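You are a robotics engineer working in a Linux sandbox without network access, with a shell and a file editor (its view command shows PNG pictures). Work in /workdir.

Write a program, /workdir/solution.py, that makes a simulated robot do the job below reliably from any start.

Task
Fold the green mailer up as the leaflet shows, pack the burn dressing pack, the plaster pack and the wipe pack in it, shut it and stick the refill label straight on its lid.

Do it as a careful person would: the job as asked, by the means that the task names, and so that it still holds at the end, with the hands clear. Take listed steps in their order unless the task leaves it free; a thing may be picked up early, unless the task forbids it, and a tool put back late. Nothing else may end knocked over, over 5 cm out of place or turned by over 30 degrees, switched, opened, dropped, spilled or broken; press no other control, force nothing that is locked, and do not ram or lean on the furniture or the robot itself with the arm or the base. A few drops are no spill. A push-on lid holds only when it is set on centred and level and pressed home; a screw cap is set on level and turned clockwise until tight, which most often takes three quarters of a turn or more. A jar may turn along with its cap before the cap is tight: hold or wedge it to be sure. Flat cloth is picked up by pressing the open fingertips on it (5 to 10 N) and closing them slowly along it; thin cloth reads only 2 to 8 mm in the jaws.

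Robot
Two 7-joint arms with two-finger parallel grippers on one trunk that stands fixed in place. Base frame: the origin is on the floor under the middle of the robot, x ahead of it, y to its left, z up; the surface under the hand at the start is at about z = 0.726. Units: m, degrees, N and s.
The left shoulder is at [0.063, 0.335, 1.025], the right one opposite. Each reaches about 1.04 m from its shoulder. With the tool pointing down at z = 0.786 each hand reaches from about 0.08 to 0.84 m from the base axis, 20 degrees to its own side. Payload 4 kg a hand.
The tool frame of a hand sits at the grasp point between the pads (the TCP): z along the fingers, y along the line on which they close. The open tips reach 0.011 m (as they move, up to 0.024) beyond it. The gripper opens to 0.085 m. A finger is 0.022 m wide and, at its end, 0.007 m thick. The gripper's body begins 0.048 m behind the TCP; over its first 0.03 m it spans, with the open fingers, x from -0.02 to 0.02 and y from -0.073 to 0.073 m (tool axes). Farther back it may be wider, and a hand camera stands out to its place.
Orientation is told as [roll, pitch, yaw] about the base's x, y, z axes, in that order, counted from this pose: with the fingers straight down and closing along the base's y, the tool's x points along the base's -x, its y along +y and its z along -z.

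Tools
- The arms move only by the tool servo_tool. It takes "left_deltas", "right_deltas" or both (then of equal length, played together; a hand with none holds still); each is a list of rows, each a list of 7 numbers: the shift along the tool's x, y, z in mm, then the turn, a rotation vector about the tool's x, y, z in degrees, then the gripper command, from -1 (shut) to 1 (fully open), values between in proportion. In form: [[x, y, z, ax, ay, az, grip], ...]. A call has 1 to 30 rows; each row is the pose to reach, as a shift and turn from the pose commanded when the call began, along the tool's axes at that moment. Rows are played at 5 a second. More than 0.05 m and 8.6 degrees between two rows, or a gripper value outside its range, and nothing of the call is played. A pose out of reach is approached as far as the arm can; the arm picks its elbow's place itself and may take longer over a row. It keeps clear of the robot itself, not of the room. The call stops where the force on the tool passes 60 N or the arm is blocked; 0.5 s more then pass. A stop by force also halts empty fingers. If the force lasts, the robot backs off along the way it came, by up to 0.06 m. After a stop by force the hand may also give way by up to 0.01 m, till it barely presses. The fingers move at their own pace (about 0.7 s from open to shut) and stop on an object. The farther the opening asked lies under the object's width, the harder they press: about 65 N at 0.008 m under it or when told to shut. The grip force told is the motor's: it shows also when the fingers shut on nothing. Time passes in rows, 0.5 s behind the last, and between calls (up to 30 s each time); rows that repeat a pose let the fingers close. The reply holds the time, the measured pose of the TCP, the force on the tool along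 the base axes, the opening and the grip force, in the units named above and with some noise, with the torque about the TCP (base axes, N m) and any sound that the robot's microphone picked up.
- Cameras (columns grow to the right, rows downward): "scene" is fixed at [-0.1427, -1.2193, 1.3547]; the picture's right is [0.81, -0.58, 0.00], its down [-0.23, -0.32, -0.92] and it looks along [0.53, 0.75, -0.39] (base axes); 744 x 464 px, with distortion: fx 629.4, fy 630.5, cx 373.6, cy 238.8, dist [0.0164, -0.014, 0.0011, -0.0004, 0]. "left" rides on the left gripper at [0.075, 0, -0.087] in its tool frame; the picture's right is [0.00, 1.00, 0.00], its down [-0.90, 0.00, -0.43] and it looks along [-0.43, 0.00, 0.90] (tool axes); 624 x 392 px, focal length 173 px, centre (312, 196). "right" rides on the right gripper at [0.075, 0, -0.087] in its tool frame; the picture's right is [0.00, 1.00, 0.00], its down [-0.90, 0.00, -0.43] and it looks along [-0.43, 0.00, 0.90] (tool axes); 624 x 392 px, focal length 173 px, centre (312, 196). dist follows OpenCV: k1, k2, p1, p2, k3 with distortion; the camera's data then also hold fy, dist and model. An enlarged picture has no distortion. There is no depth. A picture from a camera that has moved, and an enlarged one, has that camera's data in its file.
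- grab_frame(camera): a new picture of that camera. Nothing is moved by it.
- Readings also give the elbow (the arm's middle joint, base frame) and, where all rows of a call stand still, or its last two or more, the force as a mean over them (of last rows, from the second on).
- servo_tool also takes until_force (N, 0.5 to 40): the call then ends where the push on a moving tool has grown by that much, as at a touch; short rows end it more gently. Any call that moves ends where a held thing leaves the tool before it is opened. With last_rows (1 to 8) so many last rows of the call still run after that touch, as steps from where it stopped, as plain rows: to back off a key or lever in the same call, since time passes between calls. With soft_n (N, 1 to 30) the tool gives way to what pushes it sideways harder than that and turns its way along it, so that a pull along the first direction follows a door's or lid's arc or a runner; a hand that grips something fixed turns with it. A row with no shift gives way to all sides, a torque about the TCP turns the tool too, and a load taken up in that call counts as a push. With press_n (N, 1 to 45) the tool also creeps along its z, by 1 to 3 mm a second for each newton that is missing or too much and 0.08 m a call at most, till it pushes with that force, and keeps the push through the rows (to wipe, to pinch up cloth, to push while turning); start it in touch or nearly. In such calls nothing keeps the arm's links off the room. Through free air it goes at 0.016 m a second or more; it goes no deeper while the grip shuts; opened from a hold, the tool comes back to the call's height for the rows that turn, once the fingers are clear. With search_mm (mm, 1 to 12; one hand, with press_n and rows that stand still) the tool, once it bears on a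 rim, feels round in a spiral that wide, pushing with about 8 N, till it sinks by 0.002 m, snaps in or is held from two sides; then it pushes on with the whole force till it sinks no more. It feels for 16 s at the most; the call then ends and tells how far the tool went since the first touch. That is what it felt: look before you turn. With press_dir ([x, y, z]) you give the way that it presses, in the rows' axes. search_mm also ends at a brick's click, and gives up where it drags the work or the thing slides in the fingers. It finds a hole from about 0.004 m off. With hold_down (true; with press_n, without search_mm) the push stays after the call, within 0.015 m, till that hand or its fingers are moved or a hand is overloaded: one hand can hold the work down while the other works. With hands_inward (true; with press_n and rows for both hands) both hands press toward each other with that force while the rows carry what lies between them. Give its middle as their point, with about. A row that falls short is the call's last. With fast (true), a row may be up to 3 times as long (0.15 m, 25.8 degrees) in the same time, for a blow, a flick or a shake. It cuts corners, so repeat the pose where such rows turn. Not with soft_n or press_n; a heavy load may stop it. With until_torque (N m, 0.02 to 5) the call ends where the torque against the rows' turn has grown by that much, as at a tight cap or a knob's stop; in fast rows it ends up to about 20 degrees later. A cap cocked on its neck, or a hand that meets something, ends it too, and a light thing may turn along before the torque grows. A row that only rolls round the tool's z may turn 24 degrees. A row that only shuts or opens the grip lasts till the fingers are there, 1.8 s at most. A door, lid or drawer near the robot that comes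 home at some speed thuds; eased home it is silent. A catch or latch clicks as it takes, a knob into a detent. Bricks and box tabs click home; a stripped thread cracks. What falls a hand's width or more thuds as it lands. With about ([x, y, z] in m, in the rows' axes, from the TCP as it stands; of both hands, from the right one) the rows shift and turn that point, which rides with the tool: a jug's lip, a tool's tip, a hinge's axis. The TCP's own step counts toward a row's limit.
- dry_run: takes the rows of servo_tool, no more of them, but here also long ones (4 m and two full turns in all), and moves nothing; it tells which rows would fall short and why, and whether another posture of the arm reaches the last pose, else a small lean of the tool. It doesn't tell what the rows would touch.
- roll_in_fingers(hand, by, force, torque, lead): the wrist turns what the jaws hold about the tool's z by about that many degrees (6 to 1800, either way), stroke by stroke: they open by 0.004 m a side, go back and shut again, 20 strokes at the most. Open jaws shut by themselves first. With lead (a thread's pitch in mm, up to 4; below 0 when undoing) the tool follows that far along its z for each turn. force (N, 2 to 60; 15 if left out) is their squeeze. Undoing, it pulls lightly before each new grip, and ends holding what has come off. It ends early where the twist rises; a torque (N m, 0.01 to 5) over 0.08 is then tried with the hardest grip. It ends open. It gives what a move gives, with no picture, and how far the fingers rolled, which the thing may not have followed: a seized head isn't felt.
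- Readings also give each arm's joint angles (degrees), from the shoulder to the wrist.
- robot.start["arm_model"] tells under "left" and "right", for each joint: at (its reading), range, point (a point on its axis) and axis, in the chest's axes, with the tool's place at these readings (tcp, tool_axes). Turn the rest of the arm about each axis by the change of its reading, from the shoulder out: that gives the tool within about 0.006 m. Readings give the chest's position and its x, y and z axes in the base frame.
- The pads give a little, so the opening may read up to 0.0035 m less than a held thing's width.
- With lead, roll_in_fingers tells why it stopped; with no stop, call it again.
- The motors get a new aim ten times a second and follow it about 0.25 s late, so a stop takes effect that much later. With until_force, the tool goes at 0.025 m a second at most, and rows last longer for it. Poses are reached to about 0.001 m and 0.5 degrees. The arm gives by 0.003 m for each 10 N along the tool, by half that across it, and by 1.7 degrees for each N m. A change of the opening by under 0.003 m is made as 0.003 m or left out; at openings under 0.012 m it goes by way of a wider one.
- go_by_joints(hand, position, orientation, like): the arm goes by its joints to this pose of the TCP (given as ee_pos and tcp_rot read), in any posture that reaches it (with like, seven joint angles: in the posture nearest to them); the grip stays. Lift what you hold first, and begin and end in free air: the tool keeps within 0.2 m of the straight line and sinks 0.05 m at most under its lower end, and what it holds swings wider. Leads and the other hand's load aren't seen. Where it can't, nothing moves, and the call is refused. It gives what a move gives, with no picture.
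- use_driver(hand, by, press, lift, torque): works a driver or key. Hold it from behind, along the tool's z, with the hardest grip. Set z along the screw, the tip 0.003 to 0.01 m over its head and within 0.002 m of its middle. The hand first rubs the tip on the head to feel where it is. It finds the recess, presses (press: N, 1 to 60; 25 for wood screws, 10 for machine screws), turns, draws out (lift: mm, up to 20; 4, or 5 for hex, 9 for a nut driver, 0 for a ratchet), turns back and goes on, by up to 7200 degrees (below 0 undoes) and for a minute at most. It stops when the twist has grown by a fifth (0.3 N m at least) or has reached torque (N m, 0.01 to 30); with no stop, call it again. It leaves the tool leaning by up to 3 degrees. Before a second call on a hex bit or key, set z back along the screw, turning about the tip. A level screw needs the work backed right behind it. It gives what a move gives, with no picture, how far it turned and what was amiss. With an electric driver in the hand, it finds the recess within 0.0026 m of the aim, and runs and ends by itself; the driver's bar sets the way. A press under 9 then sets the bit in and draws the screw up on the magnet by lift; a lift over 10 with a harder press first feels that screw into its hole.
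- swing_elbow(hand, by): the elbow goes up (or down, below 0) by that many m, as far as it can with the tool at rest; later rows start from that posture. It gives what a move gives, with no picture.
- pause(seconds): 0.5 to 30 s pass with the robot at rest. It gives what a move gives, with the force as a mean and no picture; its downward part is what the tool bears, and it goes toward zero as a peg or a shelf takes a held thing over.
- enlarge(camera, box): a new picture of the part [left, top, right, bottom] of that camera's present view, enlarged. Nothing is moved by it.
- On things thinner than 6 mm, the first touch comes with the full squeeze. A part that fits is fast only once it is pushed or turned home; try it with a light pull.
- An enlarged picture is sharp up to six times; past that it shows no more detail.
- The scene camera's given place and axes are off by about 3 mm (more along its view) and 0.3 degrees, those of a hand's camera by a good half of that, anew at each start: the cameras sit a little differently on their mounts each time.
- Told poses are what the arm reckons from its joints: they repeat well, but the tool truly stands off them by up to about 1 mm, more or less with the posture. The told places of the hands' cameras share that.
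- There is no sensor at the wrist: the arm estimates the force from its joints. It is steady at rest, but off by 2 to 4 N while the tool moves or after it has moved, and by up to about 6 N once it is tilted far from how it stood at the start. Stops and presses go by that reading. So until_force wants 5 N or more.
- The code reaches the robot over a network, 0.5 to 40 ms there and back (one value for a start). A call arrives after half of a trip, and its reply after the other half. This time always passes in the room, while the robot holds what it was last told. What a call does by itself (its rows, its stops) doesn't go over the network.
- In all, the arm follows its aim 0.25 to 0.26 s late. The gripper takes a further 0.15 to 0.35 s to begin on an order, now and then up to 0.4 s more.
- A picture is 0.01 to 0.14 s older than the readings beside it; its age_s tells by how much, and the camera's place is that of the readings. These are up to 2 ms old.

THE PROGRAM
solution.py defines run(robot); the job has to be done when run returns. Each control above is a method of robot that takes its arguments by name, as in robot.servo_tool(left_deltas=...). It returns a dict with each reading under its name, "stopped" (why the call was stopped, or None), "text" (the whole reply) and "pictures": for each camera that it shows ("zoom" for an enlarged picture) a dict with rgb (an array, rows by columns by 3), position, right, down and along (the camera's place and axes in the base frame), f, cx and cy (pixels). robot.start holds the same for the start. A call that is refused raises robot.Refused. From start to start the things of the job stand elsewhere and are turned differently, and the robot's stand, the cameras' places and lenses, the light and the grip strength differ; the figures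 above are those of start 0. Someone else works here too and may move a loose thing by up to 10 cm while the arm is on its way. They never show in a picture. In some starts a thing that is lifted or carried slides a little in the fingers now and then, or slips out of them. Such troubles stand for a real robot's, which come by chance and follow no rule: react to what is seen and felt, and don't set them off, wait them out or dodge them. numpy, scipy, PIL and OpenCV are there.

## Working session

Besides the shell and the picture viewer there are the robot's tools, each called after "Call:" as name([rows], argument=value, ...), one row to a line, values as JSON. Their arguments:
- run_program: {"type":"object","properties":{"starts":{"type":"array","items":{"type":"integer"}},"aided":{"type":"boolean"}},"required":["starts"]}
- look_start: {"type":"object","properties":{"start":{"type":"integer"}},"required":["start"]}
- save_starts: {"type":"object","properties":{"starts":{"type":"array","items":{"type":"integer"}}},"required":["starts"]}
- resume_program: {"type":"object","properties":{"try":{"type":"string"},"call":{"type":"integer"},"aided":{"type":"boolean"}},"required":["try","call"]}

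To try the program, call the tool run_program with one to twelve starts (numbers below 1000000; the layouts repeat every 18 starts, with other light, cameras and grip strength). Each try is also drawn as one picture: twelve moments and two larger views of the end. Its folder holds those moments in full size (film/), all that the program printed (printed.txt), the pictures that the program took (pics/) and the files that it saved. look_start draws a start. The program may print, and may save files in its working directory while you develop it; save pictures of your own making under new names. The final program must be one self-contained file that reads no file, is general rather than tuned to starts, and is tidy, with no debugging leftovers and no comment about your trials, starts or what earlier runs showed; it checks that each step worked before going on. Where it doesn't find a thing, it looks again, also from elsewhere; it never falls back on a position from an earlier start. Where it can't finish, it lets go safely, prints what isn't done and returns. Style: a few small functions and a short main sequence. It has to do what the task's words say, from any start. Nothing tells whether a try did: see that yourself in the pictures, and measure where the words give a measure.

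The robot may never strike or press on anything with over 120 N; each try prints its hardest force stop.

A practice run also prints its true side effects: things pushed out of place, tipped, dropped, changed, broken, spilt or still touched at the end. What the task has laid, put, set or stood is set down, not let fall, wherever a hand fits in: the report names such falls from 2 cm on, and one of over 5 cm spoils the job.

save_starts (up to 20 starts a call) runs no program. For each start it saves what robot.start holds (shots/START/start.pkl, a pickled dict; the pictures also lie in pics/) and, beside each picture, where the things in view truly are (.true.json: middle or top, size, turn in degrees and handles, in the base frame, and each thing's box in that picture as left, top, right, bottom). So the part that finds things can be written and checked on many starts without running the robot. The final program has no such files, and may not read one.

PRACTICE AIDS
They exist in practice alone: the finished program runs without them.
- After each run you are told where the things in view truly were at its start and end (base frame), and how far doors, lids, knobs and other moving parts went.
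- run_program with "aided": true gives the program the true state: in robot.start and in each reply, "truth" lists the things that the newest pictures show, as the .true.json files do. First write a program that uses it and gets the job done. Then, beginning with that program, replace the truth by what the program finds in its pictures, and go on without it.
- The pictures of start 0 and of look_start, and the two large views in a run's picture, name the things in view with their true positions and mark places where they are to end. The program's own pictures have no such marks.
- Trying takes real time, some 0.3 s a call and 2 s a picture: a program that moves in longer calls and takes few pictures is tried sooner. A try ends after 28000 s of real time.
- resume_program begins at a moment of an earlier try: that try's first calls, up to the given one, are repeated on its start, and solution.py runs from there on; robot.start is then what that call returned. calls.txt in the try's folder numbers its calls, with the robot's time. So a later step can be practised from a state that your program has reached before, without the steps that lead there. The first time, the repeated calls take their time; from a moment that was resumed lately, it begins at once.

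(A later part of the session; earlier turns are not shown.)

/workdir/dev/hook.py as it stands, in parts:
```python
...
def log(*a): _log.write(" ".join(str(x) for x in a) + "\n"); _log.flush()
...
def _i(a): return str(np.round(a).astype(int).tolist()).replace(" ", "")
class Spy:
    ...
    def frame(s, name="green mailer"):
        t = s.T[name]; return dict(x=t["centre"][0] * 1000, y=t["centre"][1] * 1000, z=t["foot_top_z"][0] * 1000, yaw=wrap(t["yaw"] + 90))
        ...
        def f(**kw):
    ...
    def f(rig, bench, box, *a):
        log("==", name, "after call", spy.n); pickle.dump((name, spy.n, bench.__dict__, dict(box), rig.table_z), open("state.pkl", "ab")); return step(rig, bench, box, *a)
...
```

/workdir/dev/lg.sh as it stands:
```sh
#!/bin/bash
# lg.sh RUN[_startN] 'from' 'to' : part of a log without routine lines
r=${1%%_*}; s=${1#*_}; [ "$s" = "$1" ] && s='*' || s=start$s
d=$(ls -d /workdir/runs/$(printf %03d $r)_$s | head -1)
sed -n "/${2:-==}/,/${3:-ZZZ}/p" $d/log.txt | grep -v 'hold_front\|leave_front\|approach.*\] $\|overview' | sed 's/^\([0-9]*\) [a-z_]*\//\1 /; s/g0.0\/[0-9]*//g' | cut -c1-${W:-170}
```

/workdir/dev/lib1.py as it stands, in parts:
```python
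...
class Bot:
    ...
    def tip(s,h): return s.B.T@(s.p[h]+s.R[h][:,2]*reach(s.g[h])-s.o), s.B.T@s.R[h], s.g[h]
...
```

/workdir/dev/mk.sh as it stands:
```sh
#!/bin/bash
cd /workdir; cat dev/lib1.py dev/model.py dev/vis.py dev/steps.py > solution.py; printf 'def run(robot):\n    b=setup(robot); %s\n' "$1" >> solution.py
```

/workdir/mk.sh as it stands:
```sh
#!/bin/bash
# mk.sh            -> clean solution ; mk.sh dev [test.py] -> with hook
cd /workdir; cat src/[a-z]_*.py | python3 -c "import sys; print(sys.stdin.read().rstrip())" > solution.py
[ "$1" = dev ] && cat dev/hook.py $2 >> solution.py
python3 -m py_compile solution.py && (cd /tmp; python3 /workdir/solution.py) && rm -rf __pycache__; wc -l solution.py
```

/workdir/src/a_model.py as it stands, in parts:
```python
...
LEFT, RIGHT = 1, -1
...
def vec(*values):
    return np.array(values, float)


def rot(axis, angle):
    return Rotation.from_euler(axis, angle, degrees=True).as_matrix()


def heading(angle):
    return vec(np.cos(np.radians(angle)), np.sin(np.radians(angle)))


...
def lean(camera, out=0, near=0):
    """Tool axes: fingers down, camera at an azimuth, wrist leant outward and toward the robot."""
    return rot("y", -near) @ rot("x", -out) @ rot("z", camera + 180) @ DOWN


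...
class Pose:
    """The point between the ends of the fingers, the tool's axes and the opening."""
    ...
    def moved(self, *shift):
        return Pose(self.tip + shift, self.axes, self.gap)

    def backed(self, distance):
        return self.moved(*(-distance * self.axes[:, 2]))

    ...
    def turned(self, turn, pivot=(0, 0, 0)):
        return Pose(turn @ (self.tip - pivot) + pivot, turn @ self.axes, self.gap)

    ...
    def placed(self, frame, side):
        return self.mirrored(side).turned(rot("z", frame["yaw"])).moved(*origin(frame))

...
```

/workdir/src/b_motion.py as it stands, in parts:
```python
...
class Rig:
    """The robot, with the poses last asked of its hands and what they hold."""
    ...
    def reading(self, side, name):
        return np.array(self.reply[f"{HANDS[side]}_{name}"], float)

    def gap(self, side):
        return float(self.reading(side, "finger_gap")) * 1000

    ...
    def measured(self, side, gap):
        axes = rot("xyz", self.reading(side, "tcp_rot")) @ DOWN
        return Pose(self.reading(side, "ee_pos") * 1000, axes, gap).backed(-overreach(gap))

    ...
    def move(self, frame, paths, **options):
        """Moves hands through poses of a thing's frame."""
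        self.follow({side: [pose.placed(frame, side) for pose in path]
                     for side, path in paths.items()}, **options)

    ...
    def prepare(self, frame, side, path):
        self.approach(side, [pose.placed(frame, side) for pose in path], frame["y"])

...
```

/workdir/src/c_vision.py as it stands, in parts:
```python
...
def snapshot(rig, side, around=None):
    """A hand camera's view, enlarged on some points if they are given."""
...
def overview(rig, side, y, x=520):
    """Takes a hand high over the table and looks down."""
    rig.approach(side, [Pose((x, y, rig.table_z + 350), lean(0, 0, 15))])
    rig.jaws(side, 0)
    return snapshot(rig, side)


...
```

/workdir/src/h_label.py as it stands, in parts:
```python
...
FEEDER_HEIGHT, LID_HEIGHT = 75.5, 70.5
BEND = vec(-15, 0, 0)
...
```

```bash
cd /workdir && for r in 56 43 55; do echo "-- $r"; W=130 dev/lg.sh $r '.' | grep 'label\[' | sed 's/ box[^ ]*//' | head -12; done; cat dev/x2.py | cut -c1-200 | tail -22
```

```text
-- 56
11 test:1333 t22 R[-121,231,78]F[3,-1,3]g0.5/56  label[587,291,807,-61,0]
12 go:1327 t23 R[-120,231,77]F[3,-2,2]g0.5/56  label[587,291,806,-61,0]
13 go:1327 t24 R[-121,231,78]F[7,3,-6]g0.5/56  label[587,291,807,-61,0]
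14 go:1327 t26 R[-120,231,77]F[1,-3,3]g0.5/56  label[587,291,806,-61,0]
16 go:1327 t29 R[-121,231,77]F[6,2,-8]g0.5/56  label[587,291,807,-61,0]
17 go:1327 t30 R[-121,231,77]F[3,-2,3]g0.5/56  label[587,291,806,-61,0]
24 go:1327 t41 R[-121,231,81]F[3,0,-2]g0.5/56  label[587,291,809,-61,5]
25 go:1327 t43 R[-120,231,89]F[4,-1,0]g0.5/56  label[587,291,814,-61,9]
26 go:1327 t45 R[-121,231,76]F[2,-3,5]g0.5/56  label[587,291,807,-61,0]
27 go:1327 t47 R[-121,231,86]F[4,0,-1]g0.5/56  label[587,292,812,-61,11]
28 go:1327 t48 R[-121,232,94]F[2,0,-1]g0.5/55  label[587,292,817,-61,12]
29 go:1327 t51 R[-121,231,76]F[0,-4,5]g0.5/55  label[586,292,807,-61,0]
-- 43
7 go:688 t21 R[-9,297,76]F[3,0,3]g0.5/63  label[638,397,801,-102,0]
11 go:688 t24 R[-47,305,76]F[9,-2,2]g0.5/63  label[600,402,801,-104,0] feeder[636,393,762,-104,0]
15 go:688 t29 R[-9,300,76]F[-6,2,3]g0.5/63  label[638,400,801,-102,0] feeder[674,393,762,-102,0]
19 go:688 t31 R[-10,299,77]F[6,5,-4]g0.5/63  label[637,399,801,-102,0] feeder[673,391,762,-102,0]
23 go:688 t33 R[-10,299,74]F[0,4,2]g0.5/63  label[637,399,800,-102,0]
28 go:688 t35 R[-10,299,77]F[2,5,0]g0.5/63  label[637,398,801,-102,0]
32 go:688 t38 R[-10,299,74]F[0,2,3]g0.5/63  label[637,398,800,-102,2] feeder[673,390,762,-102,0]
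37 go:688 t40 R[-9,298,82]F[1,0,2]g0.5/63  label[638,397,804,-102,5]
41 go:688 t44 R[-8,298,73]F[4,4,4]g0.5/63  label[639,397,799,-102,3]
46 go:688 t46 R[-9,297,82]F[3,1,2]g0.5/63  label[638,396,804,-102,5]
50 go:688 t50 R[-9,299,78]F[0,0,10]g0.5/63  label[638,398,804,-102,6]
55 go:688 t52 R[-9,297,82]F[1,2,2]g0.5/63  label[638,396,804,-102,6]
-- 55
18 test:1325 t19 L[-152,241,74]F[-12,2,31]  label[587,291,805,-61,0] feeder[620,309,769,-61,0]
30 test:1325 t26 L[-153,240,87]F[-2,-1,-1]  label[587,291,806,-61,0]
38 test:1335 t41 R[-120,233,78]F[2,-1,2]g0.5/56  label[587,291,807,-61,0]
39 test:1337 t43 R[-120,233,76]F[2,-2,2]g0.5/57  label[587,291,806,-61,0]
43 test:1338 t44 R[-120,233,79]F[5,1,-8]g0.5/56  label[587,291,808,-61,0]
47 test:1337 t46 R[-120,233,76]F[1,-2,2]g0.5/56  label[587,291,806,-61,0]
51 test:1338 t48 R[-120,232,79]F[3,2,-7]g0.5/56  label[587,291,808,-61,0]
55 test:1337 t49 R[-120,232,76]F[2,-1,-1]g0.5/56  label[587,291,806,-61,0]
59 test:1338 t51 R[-121,233,79]F[2,3,-6]g0.5/56  label[587,291,808,-61,0]
63 test:1337 t53 R[-120,232,76]F[2,-2,1]g0.5/56  label[587,291,806,-61,0]
67 test:1338 t56 R[-120,232,79]F[3,2,-6]g0.5/56  label[587,291,808,-61,0]
71 test:1337 t58 R[-119,232,81]F[3,-1,0]g0.5/56  label[589,292,810,-61,6] >> the right wrist leant on something

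import base64, zlib
_S = pickle.loads(zlib.decompress(base64.b64decode(b'eJzsvXlcjVv7P14UIjKToSRTJXNUKpcp0aBRkzTX3rtde967EEVFZCxSlCkkc5kTIYSQ4RgSIXNkSGTst5/nXtde39/n+fh2nFOPzuv1PX+cdU7t7rXWvde97uu93u/rfUWprGqmrPTvfwYkqIt
def survey(rig):
    spy.n = _S[1]; bench = Bench.__new__(Bench); bench.__dict__.update(_S[2]); rig.table_z = _S[4]; rig.width[LEFT] = bench.left_end
    return bench, dict(_S[3])
STEPS = STEPS[[x[0] for x in STEPS].index(_S[0]):]
STEPS = STEPS[1:]
_S[3].update(lid=91, tuck=88); _S = (_S[0], 344, *_S[2:])
def attempt(rig, bench, box, name, step, *a): return step(rig, bench, box, *a)
```

```bash
cd /workdir && cat > dev/x2.py <<'E'

def test(robot):
    rig = Rig(robot); t = spy.T["refill label"]
    rig.table_z = spy.frame()["z"] - .5
    label = dict(x=t["centre"][0] * 1000, y=t["centre"][1] * 1000, z=rig.table_z + FEEDER_HEIGHT, yaw=t["yaw"] + 90)
    slant = np.clip(58 - label["yaw"], 35, 75)
    def by_corner(tilt, u=0, h=0, peel=0, gap=0, v=-51):
        axes = rot("z", -slant) @ lean(-90, 0, 90)
        pose = Pose((-26 - 11 * heading(slant)[1], 32, 0), axes, gap).turned(rot("y", tilt), BEND)
        return pose.turned(rot("x", peel), (0, v, 0)).moved(u, 0, h)
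    overview(rig, LEFT, 330)
    come = [by_corner(4, -50, 200).backed(60), by_corner(4, -40, 40, gap=22), by_corner(4, -30, gap=22), by_corner(2, gap=22)]
    rig.prepare(label, RIGHT, come); rig.move(label, {RIGHT: come}); rig.move(label, {RIGHT: [by_corner(2)] * 5})
    snapshot(rig, LEFT)
    def go(*a, **k):
        p = by_corner(*a, **k); rig.move(label, {RIGHT: [p] * 2}); R = rot("z", label["yaw"]); t = spy.T["refill label"]; f = spy.T["label feeder"]
        m = rig.measured(RIGHT, 0); dr = Rotation.from_matrix(m.axes @ by_corner(0).placed(label, RIGHT).axes.T).as_rotvec(degrees=True) @ R
        log("GO", a, k, "h%.1f" % (m.tip[2] - label["z"]), np.round(dr[:2], 1), "F", _i(rig.reading(RIGHT, "force") @ R), np.round(rig.reading(RIGHT, "ft_torque") @ R, 1)[:2], "g%.1f" % rig.gap(RIGHT), t["tilt"], _i(vec(*t["foot_top_z"]) * 1000), f["tilt"])
    for a in (1, 2, 3, 4, 5, 6): go(0, 0, 0, a)
    go(0); go(0, 0, 4); go(0)
    for a in (2, 4, 6): go(0, 0, 0, -a, v=32)
    go(0, 0, 3, -6, v=32); go(0, 0, 6, -6, v=32)
    go(0); go(0, 0, 4); go(0)
    for h in (1, 2, 3, 5): go(0, 0, -h)
    go(0, 0, 4); go(0); go(0, 0, 4); go(0)
    for a in (2, 4): go(-a, 0, -1)
    for a in (1, 2, 3, 5, 7): go(-4, 0, -1, a)
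    go(-4, 0, 6, 7)
E
./mk.sh dev dev/x2.py
```

```text
1371 solution.py
```

Call:
run_program(starts=[1], aided=true)

```text
start 1: the program ran to its end; ended at 53 s after 40 calls; force stops 0; side effects: refill label is still touched; picture: runs/062_start1/film.png
truly, at the start (base frame, m): green mailer middle [0.69, -0.058, 0.73], turned 60.0 degrees; burn dressing pack middle [0.617, -0.412, 0.74], turned 53.0 degrees; green mailer inside top [0.687, -0.056, 0.731], turned 60.0 degrees; plaster pack middle [0.683, -0.462, 0.74], turned 51.0 degrees; wipe pack middle [0.549, -0.361, 0.74], turned 55.0 degrees; refill label middle [0.673, 0.366, 0.803], turned -69.0 degrees; green mailer right lid wing middle [0.582, 0.136, 0.73], turned to 0.0 degrees (shut 90.0, open 0.0); green mailer lid middle [0.526, 0.038, 0.73], turned to 0.0 degrees (shut 90.0, open 0.0); green mailer tuck flap middle [0.447, 0.084, 0.73], turned to -0.0 degrees (shut 90.0, open 0.0); green mailer right back ear middle [0.67, 0.095, 0.73], turned to 0.0 degrees (shut 90.0, open 0.0); green mailer back wall middle [0.607, -0.01, 0.73], turned to -0.0 degrees (shut 90.0, open 0.0); green mailer left lid wing middle [0.469, -0.059, 0.73], turned to 0.0 degrees (shut 90.0, open 0.0); green mailer right outer wall middle [0.757, 0.057, 0.73], turned to 0.0 degrees (shut 90.0, open 0.0); green mailer left back ear middle [0.547, -0.116, 0.73], turned to 0.0 degrees (shut 90.0, open 0.0); green mailer right wall top middle [0.776, 0.089, 0.73], turned to 0.0 degrees (shut 90.0, open 0.0); green mailer right inner wall middle [0.795, 0.122, 0.73], turned to 0.0 degrees (shut 90.0, open 0.0)
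truly, at the end (base frame, m): green mailer middle [0.69, -0.058, 0.73], turned 60.0 degrees; burn dressing pack middle [0.617, -0.412, 0.74], turned 53.0 degrees; green mailer inside top [0.687, -0.056, 0.731], turned 60.0 degrees; plaster pack middle [0.683, -0.462, 0.74], turned 51.0 degrees; wipe pack middle [0.549, -0.361, 0.74], turned 55.0 degrees; refill label middle [0.673, 0.366, 0.813], turned -69.0 degrees; label feeder middle [0.708, 0.379, 0.766], turned -69.0 degrees; green mailer right lid wing middle [0.582, 0.136, 0.73], turned to 0.0 degrees (shut 90.0, open 0.0); green mailer right back ear middle [0.67, 0.095, 0.73], turned to 0.0 degrees (shut 90.0, open 0.0); green mailer right inner wall middle [0.795, 0.122, 0.73], turned to 0.0 degrees (shut 90.0, open 0.0); green mailer right wall top middle [0.776, 0.089, 0.73], turned to 0.0 degrees (shut 90.0, open 0.0); green mailer right outer wall middle [0.757, 0.057, 0.73], turned to 0.0 degrees (shut 90.0, open 0.0); green mailer lid middle [0.526, 0.038, 0.73], turned to 0.0 degrees (shut 90.0, open 0.0); green mailer tuck flap middle [0.447, 0.084, 0.73], turned to -0.0 degrees (shut 90.0, open 0.0); green mailer back wall middle [0.607, -0.01, 0.73], turned to -0.0 degrees (shut 90.0, open 0.0); green mailer right front ear middle [0.834, 0.0, 0.73], turned to -0.0 degrees (shut 90.0, open 0.0)
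truly, parts that move: green mailer right lid wing turns from 90 (shut) to 0 (open) degrees: 0 at the start, 0 to 0 on the way, 0 at the end; green mailer lid turns from 90 (shut) to 0 (open) degrees: 0 at the start, 0 to 0 on the way, 0 at the end; green mailer tuck flap turns from 90 (shut) to 0 (open) degrees: -0 at the start, -0 to -0 on the way, -0 at the end; green mailer right back ear turns from 90 (shut) to 0 (open) degrees: 0 at the start, 0 to 0 on the way, 0 at the end; green mailer back wall turns from 90 (shut) to 0 (open) degrees: -0 at the start, -0 to -0 on the way, -0 at the end; green mailer left lid wing turns from 90 (shut) to 0 (open) degrees: 0 at the start, 0 to 0 on the way, 0 at the end; green mailer right outer wall turns from 90 (shut) to 0 (open) degrees: 0 at the start, 0 to 0 on the way, 0 at the end; green mailer left back ear turns from 90 (shut) to 0 (open) degrees: 0 at the start, 0 to 0 on the way, 0 at the end
```

```bash
cd /workdir && grep 'GO\|Error\|Trouble' runs/062_start1/log.txt
```

```text
GO (0, 0, 0, 1) {} h0.6 [-0.9  0.1] F [-1,0,1] [-0.1 -0.3] g0.4 0 [803,805] 0
GO (0, 0, 0, 2) {} h1.4 [-2.1  0.2] F [-1,0,-2] [-0.1 -0.2] g0.4 0 [803,806] 0
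GO (0, 0, 0, 3) {} h4.7 [-3. -0.] F [-2,0,0] [ 0.1 -0.4] g0.4 5 [803,809] 0
GO (0, 0, 0, 4) {} h6.2 [-4. -0.] F [-1,0,-1] [ 0.1 -0.5] g0.4 8 [803,811] 0
GO (0, 0, 0, 5) {} h7.0 [-5.1 -0.1] F [-2,1,-2] [ 0.  -0.5] g0.4 9 [803,812] 0
GO (0, 0, 0, 6) {} h8.6 [-5.8  0.1] F [-3,1,-2] [ 0.3 -0.5] g0.4 11 [803,814] 0
GO (0,) {} h0.6 [-0.1 -0.2] F [0,1,0] [-0.  -0.5] g0.4 0 [803,804] 0
GO (0, 0, 4) {} h1.1 [-0.3  0.3] F [-1,0,-5] [-0.2 -0.1] g0.4 0 [803,805] 0
GO (0,) {} h0.9 [-0.2 -0.2] F [-2,0,-3] [-0.  -0.3] g0.4 0 [803,805] 0
GO (0, 0, 0, -2) {'v': 32} h0.5 [ 1.3 -0.3] F [-2,0,1] [-0.2 -0.5] g0.8 0 [803,804] 0
GO (0, 0, 0, -4) {'v': 32} h0.2 [ 3.4 -0.3] F [-3,0,2] [-0.3 -0.5] g1.6 0 [803,804] 0
GO (0, 0, 0, -6) {'v': 32} h0.3 [ 5.4 -0. ] F [-4,0,2] [-0.5 -0.2] g2.8 0 [803,804] 0
GO (0, 0, 3, -6) {'v': 32} h1.5 [5.4 0.2] F [-2,1,-2] [-0.5 -0.1] g2.8 0 [803,805] 0
GO (0, 0, 6, -6) {'v': 32} h3.4 [5.3 0.4] F [-2,1,-6] [-0.5 -0.3] g3.2 0 [803,807] 0
GO (0,) {} h0.9 [-0.1  0.2] F [-1,1,-3] [-0.1 -0.4] g0.4 0 [803,805] 0
GO (0, 0, 4) {} h1.1 [-0.3  0.5] F [-2,0,-6] [-0.2 -0.3] g0.4 0 [803,805] 0
GO (0,) {} h0.9 [-0.1  0.2] F [-3,0,-3] [-0.1 -0.3] g0.4 0 [803,805] 0
GO (0, 0, -1) {} h0.1 [ 0.1 -0.1] F [-3,0,1] [ 0.  -0.4] g0.4 0 [803,804] 0
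GO (0, 0, -2) {} h0.1 [ 0.  -0.2] F [-3,0,2] [-0.  -0.5] g0.4 0 [803,804] 0
GO (0, 0, -3) {} h0.0 [ 0.  -0.4] F [-4,0,3] [ 0.  -0.5] g0.4 0 [803,804] 0
GO (0, 0, -5) {} h0.0 [ 0.1 -0.5] F [-5,0,5] [ 0.  -0.6] g0.4 0 [803,804] 0
GO (0, 0, 4) {} h0.9 [-0.1  0.5] F [3,3,-4] [ 0.1 -0.4] g0.4 0 [803,805] 0
GO (0,) {} h0.3 [0. 0.] F [-2,1,-1] [ 0.1 -0.6] g0.4 0 [803,804] 0
GO (0, 0, 4) {} h1.1 [-0.2  0.5] F [-1,2,-6] [-0.1 -0.4] g0.4 0 [803,805] 0
GO (0,) {} h0.8 [-0.1  0.2] F [-2,-1,-3] [-0.1 -0.5] g0.4 0 [803,805] 0
GO (-2, 0, -1) {} h0.1 [ 0. -2.] F [0,-2,-1] [ 0.1 -0.6] g0.4 0 [803,804] 0
GO (-4, 0, -1) {} h-0.0 [ 0.1 -3.7] F [1,-3,1] [ 0.  -0.1] g0.8 0 [802,804] 0
GO (-4, 0, -1, 1) {} h0.1 [-0.6 -4. ] F [0,-5,1] [ 0. -0.] g0.8 0 [802,805] 0
GO (-4, 0, -1, 2) {} h0.8 [-2.1 -3.9] F [-1,-3,-2] [ 0.3 -0.5] g0.4 1 [803,806] 0
GO (-4, 0, -1, 3) {} h2.8 [-2.8 -4.1] F [-1,-2,-2] [ 0.1 -0.6] g0.4 4 [803,808] 0
GO (-4, 0, -1, 5) {} h4.8 [-5.  -3.9] F [0,-1,-1] [ 0.1 -0.5] g0.4 7 [803,811] 0
GO (-4, 0, -1, 7) {} h8.0 [-6.7 -3.9] F [0,2,-2] [-0.  -0.5] g0.4 11 [803,815] 0
GO (-4, 0, 6, 7) {} h14.8 [-6.7 -3.9] F [-2,2,-5] [ 0.3 -0.8] g0.4 11 [803,822] 0
```

```bash
cd /workdir && python3 - <<'E'
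s=open('dev/x2.py').read()
s=s[:s.index('    for a in (1, 2, 3, 4, 5, 6)')].replace('def go(*a, **k):','def go(*a, turn=8, **k):').replace('{RIGHT: [p] * 2})','{RIGHT: [p] * 2}, turn=turn)').replace('"GO", a, k,','"GO", a, k, turn,')
s+='''    def flat(h): rig.move(label, {RIGHT: [by_corner(1, 0, -1.5)] * 4 + [by_corner(2, 0, h)] * 3})
    for tilt in (-2, 0):
      for turn in (2, 0.5):
        for h in (-4, -2, 0, 1, 3):
            flat(h); go(tilt, 0, h, 7, turn=turn)
    for h in (-2, 0, 2):
        flat(h); go(0, 0, h + 12, 0)
    for h in (-2, 0, 2):
        flat(h); go(0, 0, h, 5, v=32); go(0, 0, h + 8, 5, v=32)
'''
open('dev/x2.py','w').write(s)
E
./mk.sh dev dev/x2.py
```

```text
1370 solution.py
```

Call:
run_program(starts=[1], aided=true)

```text
start 1: the program ran to its end; ended at 138 s after 62 calls; force stops 0; side effects: refill label is still touched; picture: runs/063_start1/film.png
truly, at the start (base frame, m): green mailer middle [0.69, -0.058, 0.73], turned 60.0 degrees; burn dressing pack middle [0.617, -0.412, 0.74], turned 53.0 degrees; green mailer inside top [0.687, -0.056, 0.731], turned 60.0 degrees; plaster pack middle [0.683, -0.462, 0.74], turned 51.0 degrees; wipe pack middle [0.549, -0.361, 0.74], turned 55.0 degrees; refill label middle [0.673, 0.366, 0.803], turned -69.0 degrees; green mailer right lid wing middle [0.582, 0.136, 0.73], turned to 0.0 degrees (shut 90.0, open 0.0); green mailer lid middle [0.526, 0.038, 0.73], turned to 0.0 degrees (shut 90.0, open 0.0); green mailer tuck flap middle [0.447, 0.084, 0.73], turned to -0.0 degrees (shut 90.0, open 0.0); green mailer right back ear middle [0.67, 0.095, 0.73], turned to 0.0 degrees (shut 90.0, open 0.0); green mailer back wall middle [0.607, -0.01,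 0.73], turned to -0.0 degrees (shut 90.0, open 0.0); green mailer left lid wing middle [0.469, -0.059, 0.73], turned to 0.0 degrees (shut 90.0, open 0.0); green mailer right outer wall middle [0.757, 0.057, 0.73], turned to 0.0 degrees (shut 90.0, open 0.0); green mailer left back ear middle [0.547, -0.116, 0.73], turned to 0.0 degrees (shut 90.0, open 0.0); green mailer right wall top middle [0.776, 0.089, 0.73], turned to 0.0 degrees (shut 90.0, open 0.0); green mailer right inner wall middle [0.795, 0.122, 0.73], turned to 0.0 degrees (shut 90.0, open 0.0)
truly, at the end (base frame, m): green mailer middle [0.69, -0.058, 0.73], turned 60.0 degrees; burn dressing pack middle [0.617, -0.412, 0.74], turned 53.0 degrees; green mailer inside top [0.687, -0.056, 0.731], turned 60.0 degrees; plaster pack middle [0.683, -0.462, 0.74], turned 51.0 degrees; wipe pack middle [0.549, -0.361, 0.74], turned 55.0 degrees; refill label middle [0.674, 0.369, 0.808], turned -70.0 degrees; label feeder middle [0.708, 0.379, 0.766], turned -69.0 degrees; green mailer right lid wing middle [0.582, 0.136, 0.73], turned to 0.0 degrees (shut 90.0, open 0.0); green mailer right back ear middle [0.67, 0.095, 0.73], turned to 0.0 degrees (shut 90.0, open 0.0); green mailer right inner wall middle [0.795, 0.122, 0.73], turned to 0.0 degrees (shut 90.0, open 0.0); green mailer right wall top middle [0.776, 0.089, 0.73], turned to 0.0 degrees (shut 90.0, open 0.0); green mailer right outer wall middle [0.757, 0.057, 0.73], turned to 0.0 degrees (shut 90.0, open 0.0); green mailer lid middle [0.526, 0.038, 0.73], turned to 0.0 degrees (shut 90.0, open 0.0); green mailer tuck flap middle [0.447, 0.084, 0.73], turned to -0.0 degrees (shut 90.0, open 0.0); green mailer back wall middle [0.607, -0.01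, 0.73], turned to -0.0 degrees (shut 90.0, open 0.0); green mailer right front ear middle [0.834, 0.0, 0.73], turned to -0.0 degrees (shut 90.0, open 0.0)
truly, parts that move: green mailer right lid wing turns from 90 (shut) to 0 (open) degrees: 0 at the start, 0 to 0 on the way, 0 at the end; green mailer lid turns from 90 (shut) to 0 (open) degrees: 0 at the start, 0 to 0 on the way, 0 at the end; green mailer tuck flap turns from 90 (shut) to 0 (open) degrees: -0 at the start, -0 to -0 on the way, -0 at the end; green mailer right back ear turns from 90 (shut) to 0 (open) degrees: 0 at the start, 0 to 0 on the way, 0 at the end; green mailer back wall turns from 90 (shut) to 0 (open) degrees: -0 at the start, -0 to -0 on the way, -0 at the end; green mailer left lid wing turns from 90 (shut) to 0 (open) degrees: 0 at the start, 0 to 0 on the way, 0 at the end; green mailer right outer wall turns from 90 (shut) to 0 (open) degrees: 0 at the start, 0 to 0 on the way, 0 at the end; green mailer left back ear turns from 90 (shut) to 0 (open) degrees: 0 at the start, 0 to 0 on the way, 0 at the end
```

```bash
cd /workdir && grep 'GO\|Error\|Trouble' runs/063_start1/log.txt
```

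```text
GO (-2, 0, -4, 7) {} 2 h2.6 [-7.3 -1.4] F [0,0,-6] [ 0.1 -0.4] g0.4 0 [803,809] 0
GO (-2, 0, -2, 7) {} 2 h7.7 [-7. -2.] F [-2,-1,-2] [ 0.  -0.5] g0.4 10 [803,814] 0
GO (-2, 0, 0, 7) {} 2 h2.4 [-7.5 -1.3] F [1,3,-6] [ 0.1 -0.2] g0.8 0 [803,809] 0
GO (-2, 0, 1, 7) {} 2 h8.9 [-7.2 -1.8] F [-2,3,-2] [ 0.2 -0.7] g0.4 11 [803,815] 0
GO (-2, 0, 3, 7) {} 2 h5.0 [-7.7 -1.2] F [3,-1,-11] [ 0.1 -0.3] g2.0 0 [803,812] 0
GO (-2, 0, -4, 7) {} 0.5 h5.3 [-6.8 -2. ] F [-1,-2,-2] [ 0.2 -0.8] g0.4 6 [803,812] 0
GO (-2, 0, -2, 7) {} 0.5 h8.0 [-7.2 -2.1] F [-1,1,-2] [ 0.2 -0.5] g0.4 7 [803,815] 0
GO (-2, 0, 0, 7) {} 0.5 h9.8 [-6.9 -2. ] F [-2,1,-2] [ 0.1 -0.5] g0.4 8 [803,816] 0
GO (-2, 0, 1, 7) {} 0.5 h10.5 [-7.2 -2.1] F [-2,0,-2] [ 0.  -0.6] g0.4 8 [803,817] 0
GO (-2, 0, 3, 7) {} 0.5 h5.2 [-7.6 -0.9] F [3,0,-12] [-0.  -0.4] g2.0 0 [803,812] 0
GO (0, 0, -4, 7) {} 2 h3.0 [-6.9  0.5] F [0,1,-5] [-0.1 -0.2] g0.4 0 [803,809] 0
GO (0, 0, -2, 7) {} 2 h3.2 [-7.5  0.6] F [3,0,-5] [ 0.  -0.4] g0.4 0 [803,809] 0
GO (0, 0, 0, 7) {} 2 h10.5 [-6.9  0. ] F [-2,3,-2] [ 0.1 -0.6] g0.4 13 [803,816] 0
GO (0, 0, 1, 7) {} 2 h3.9 [-7.5  0.7] F [4,0,-9] [ 0.1 -0.4] g0.8 0 [803,810] 0
GO (0, 0, 3, 7) {} 2 h4.1 [-7.4  1.2] F [3,4,-9] [-0.  -0.3] g0.8 0 [803,811] 0
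GO (0, 0, -4, 7) {} 0.5 h3.0 [-7.3  0.2] F [1,-2,-5] [ 0.2 -0.7] g0.4 0 [803,809] 0
GO (0, 0, -2, 7) {} 0.5 h3.3 [-7.3  0.5] F [1,4,-6] [ 0.2 -0.4] g0.4 0 [803,809] 0
GO (0, 0, 0, 7) {} 0.5 h9.8 [-7.1  0.1] F [-1,0,-2] [ 0.  -0.6] g0.4 7 [803,816] 0
GO (0, 0, 1, 7) {} 0.5 h7.2 [-7.5  0.5] F [0,-1,-12] [-0.2 -0.3] g2.8 0 [803,814] 0
GO (0, 0, 3, 7) {} 0.5 h13.4 [-6.8  0.2] F [-2,0,-1] [ 0.1 -0.4] g0.4 9 [803,819] 0
GO (0, 0, 10, 0) {} 8 h10.3 [0. 0.] F [-2,1,-2] [ 0.3 -0.6] g0.4 8 [803,814] 0
GO (0, 0, 12, 0) {} 8 h3.8 [-0.7  1.1] F [3,2,-9] [-0.2 -0.4] g1.6 0 [803,808] 0
GO (0, 0, 14, 0) {} 8 h14.7 [0.1 0.1] F [-3,1,0] [-0.2 -0.3] g0.4 11 [803,822] 0
GO (0, 0, -2, 5) {'v': 32} 8 h1.6 [-4.8 -0.1] F [-2,0,2] [ 0.2 -0.6] g0.4 0 [803,807] 0
GO (0, 0, 6, 5) {'v': 32} 8 h6.3 [-5.1  0.1] F [-2,0,-2] [ 0.2 -0.4] g0.4 5 [803,811] 0
GO (0, 0, 0, 5) {'v': 32} 8 h1.6 [-4.7 -0.1] F [-3,2,0] [ 0.3 -0.7] g0.4 0 [803,807] 0
GO (0, 0, 8, 5) {'v': 32} 8 h7.3 [-4.9  0. ] F [-2,2,-3] [ 0.1 -0.6] g0.4 9 [803,812] 0
GO (0, 0, 2, 5) {'v': 32} 8 h1.7 [-5. -0.] F [-3,0,0] [-0.1 -0.6] g0.4 0 [803,807] 0
GO (0, 0, 10, 5) {'v': 32} 8 h8.6 [-5.1  0.1] F [-1,2,-2] [ 0.2 -0.5] g0.4 11 [803,814] 0
```

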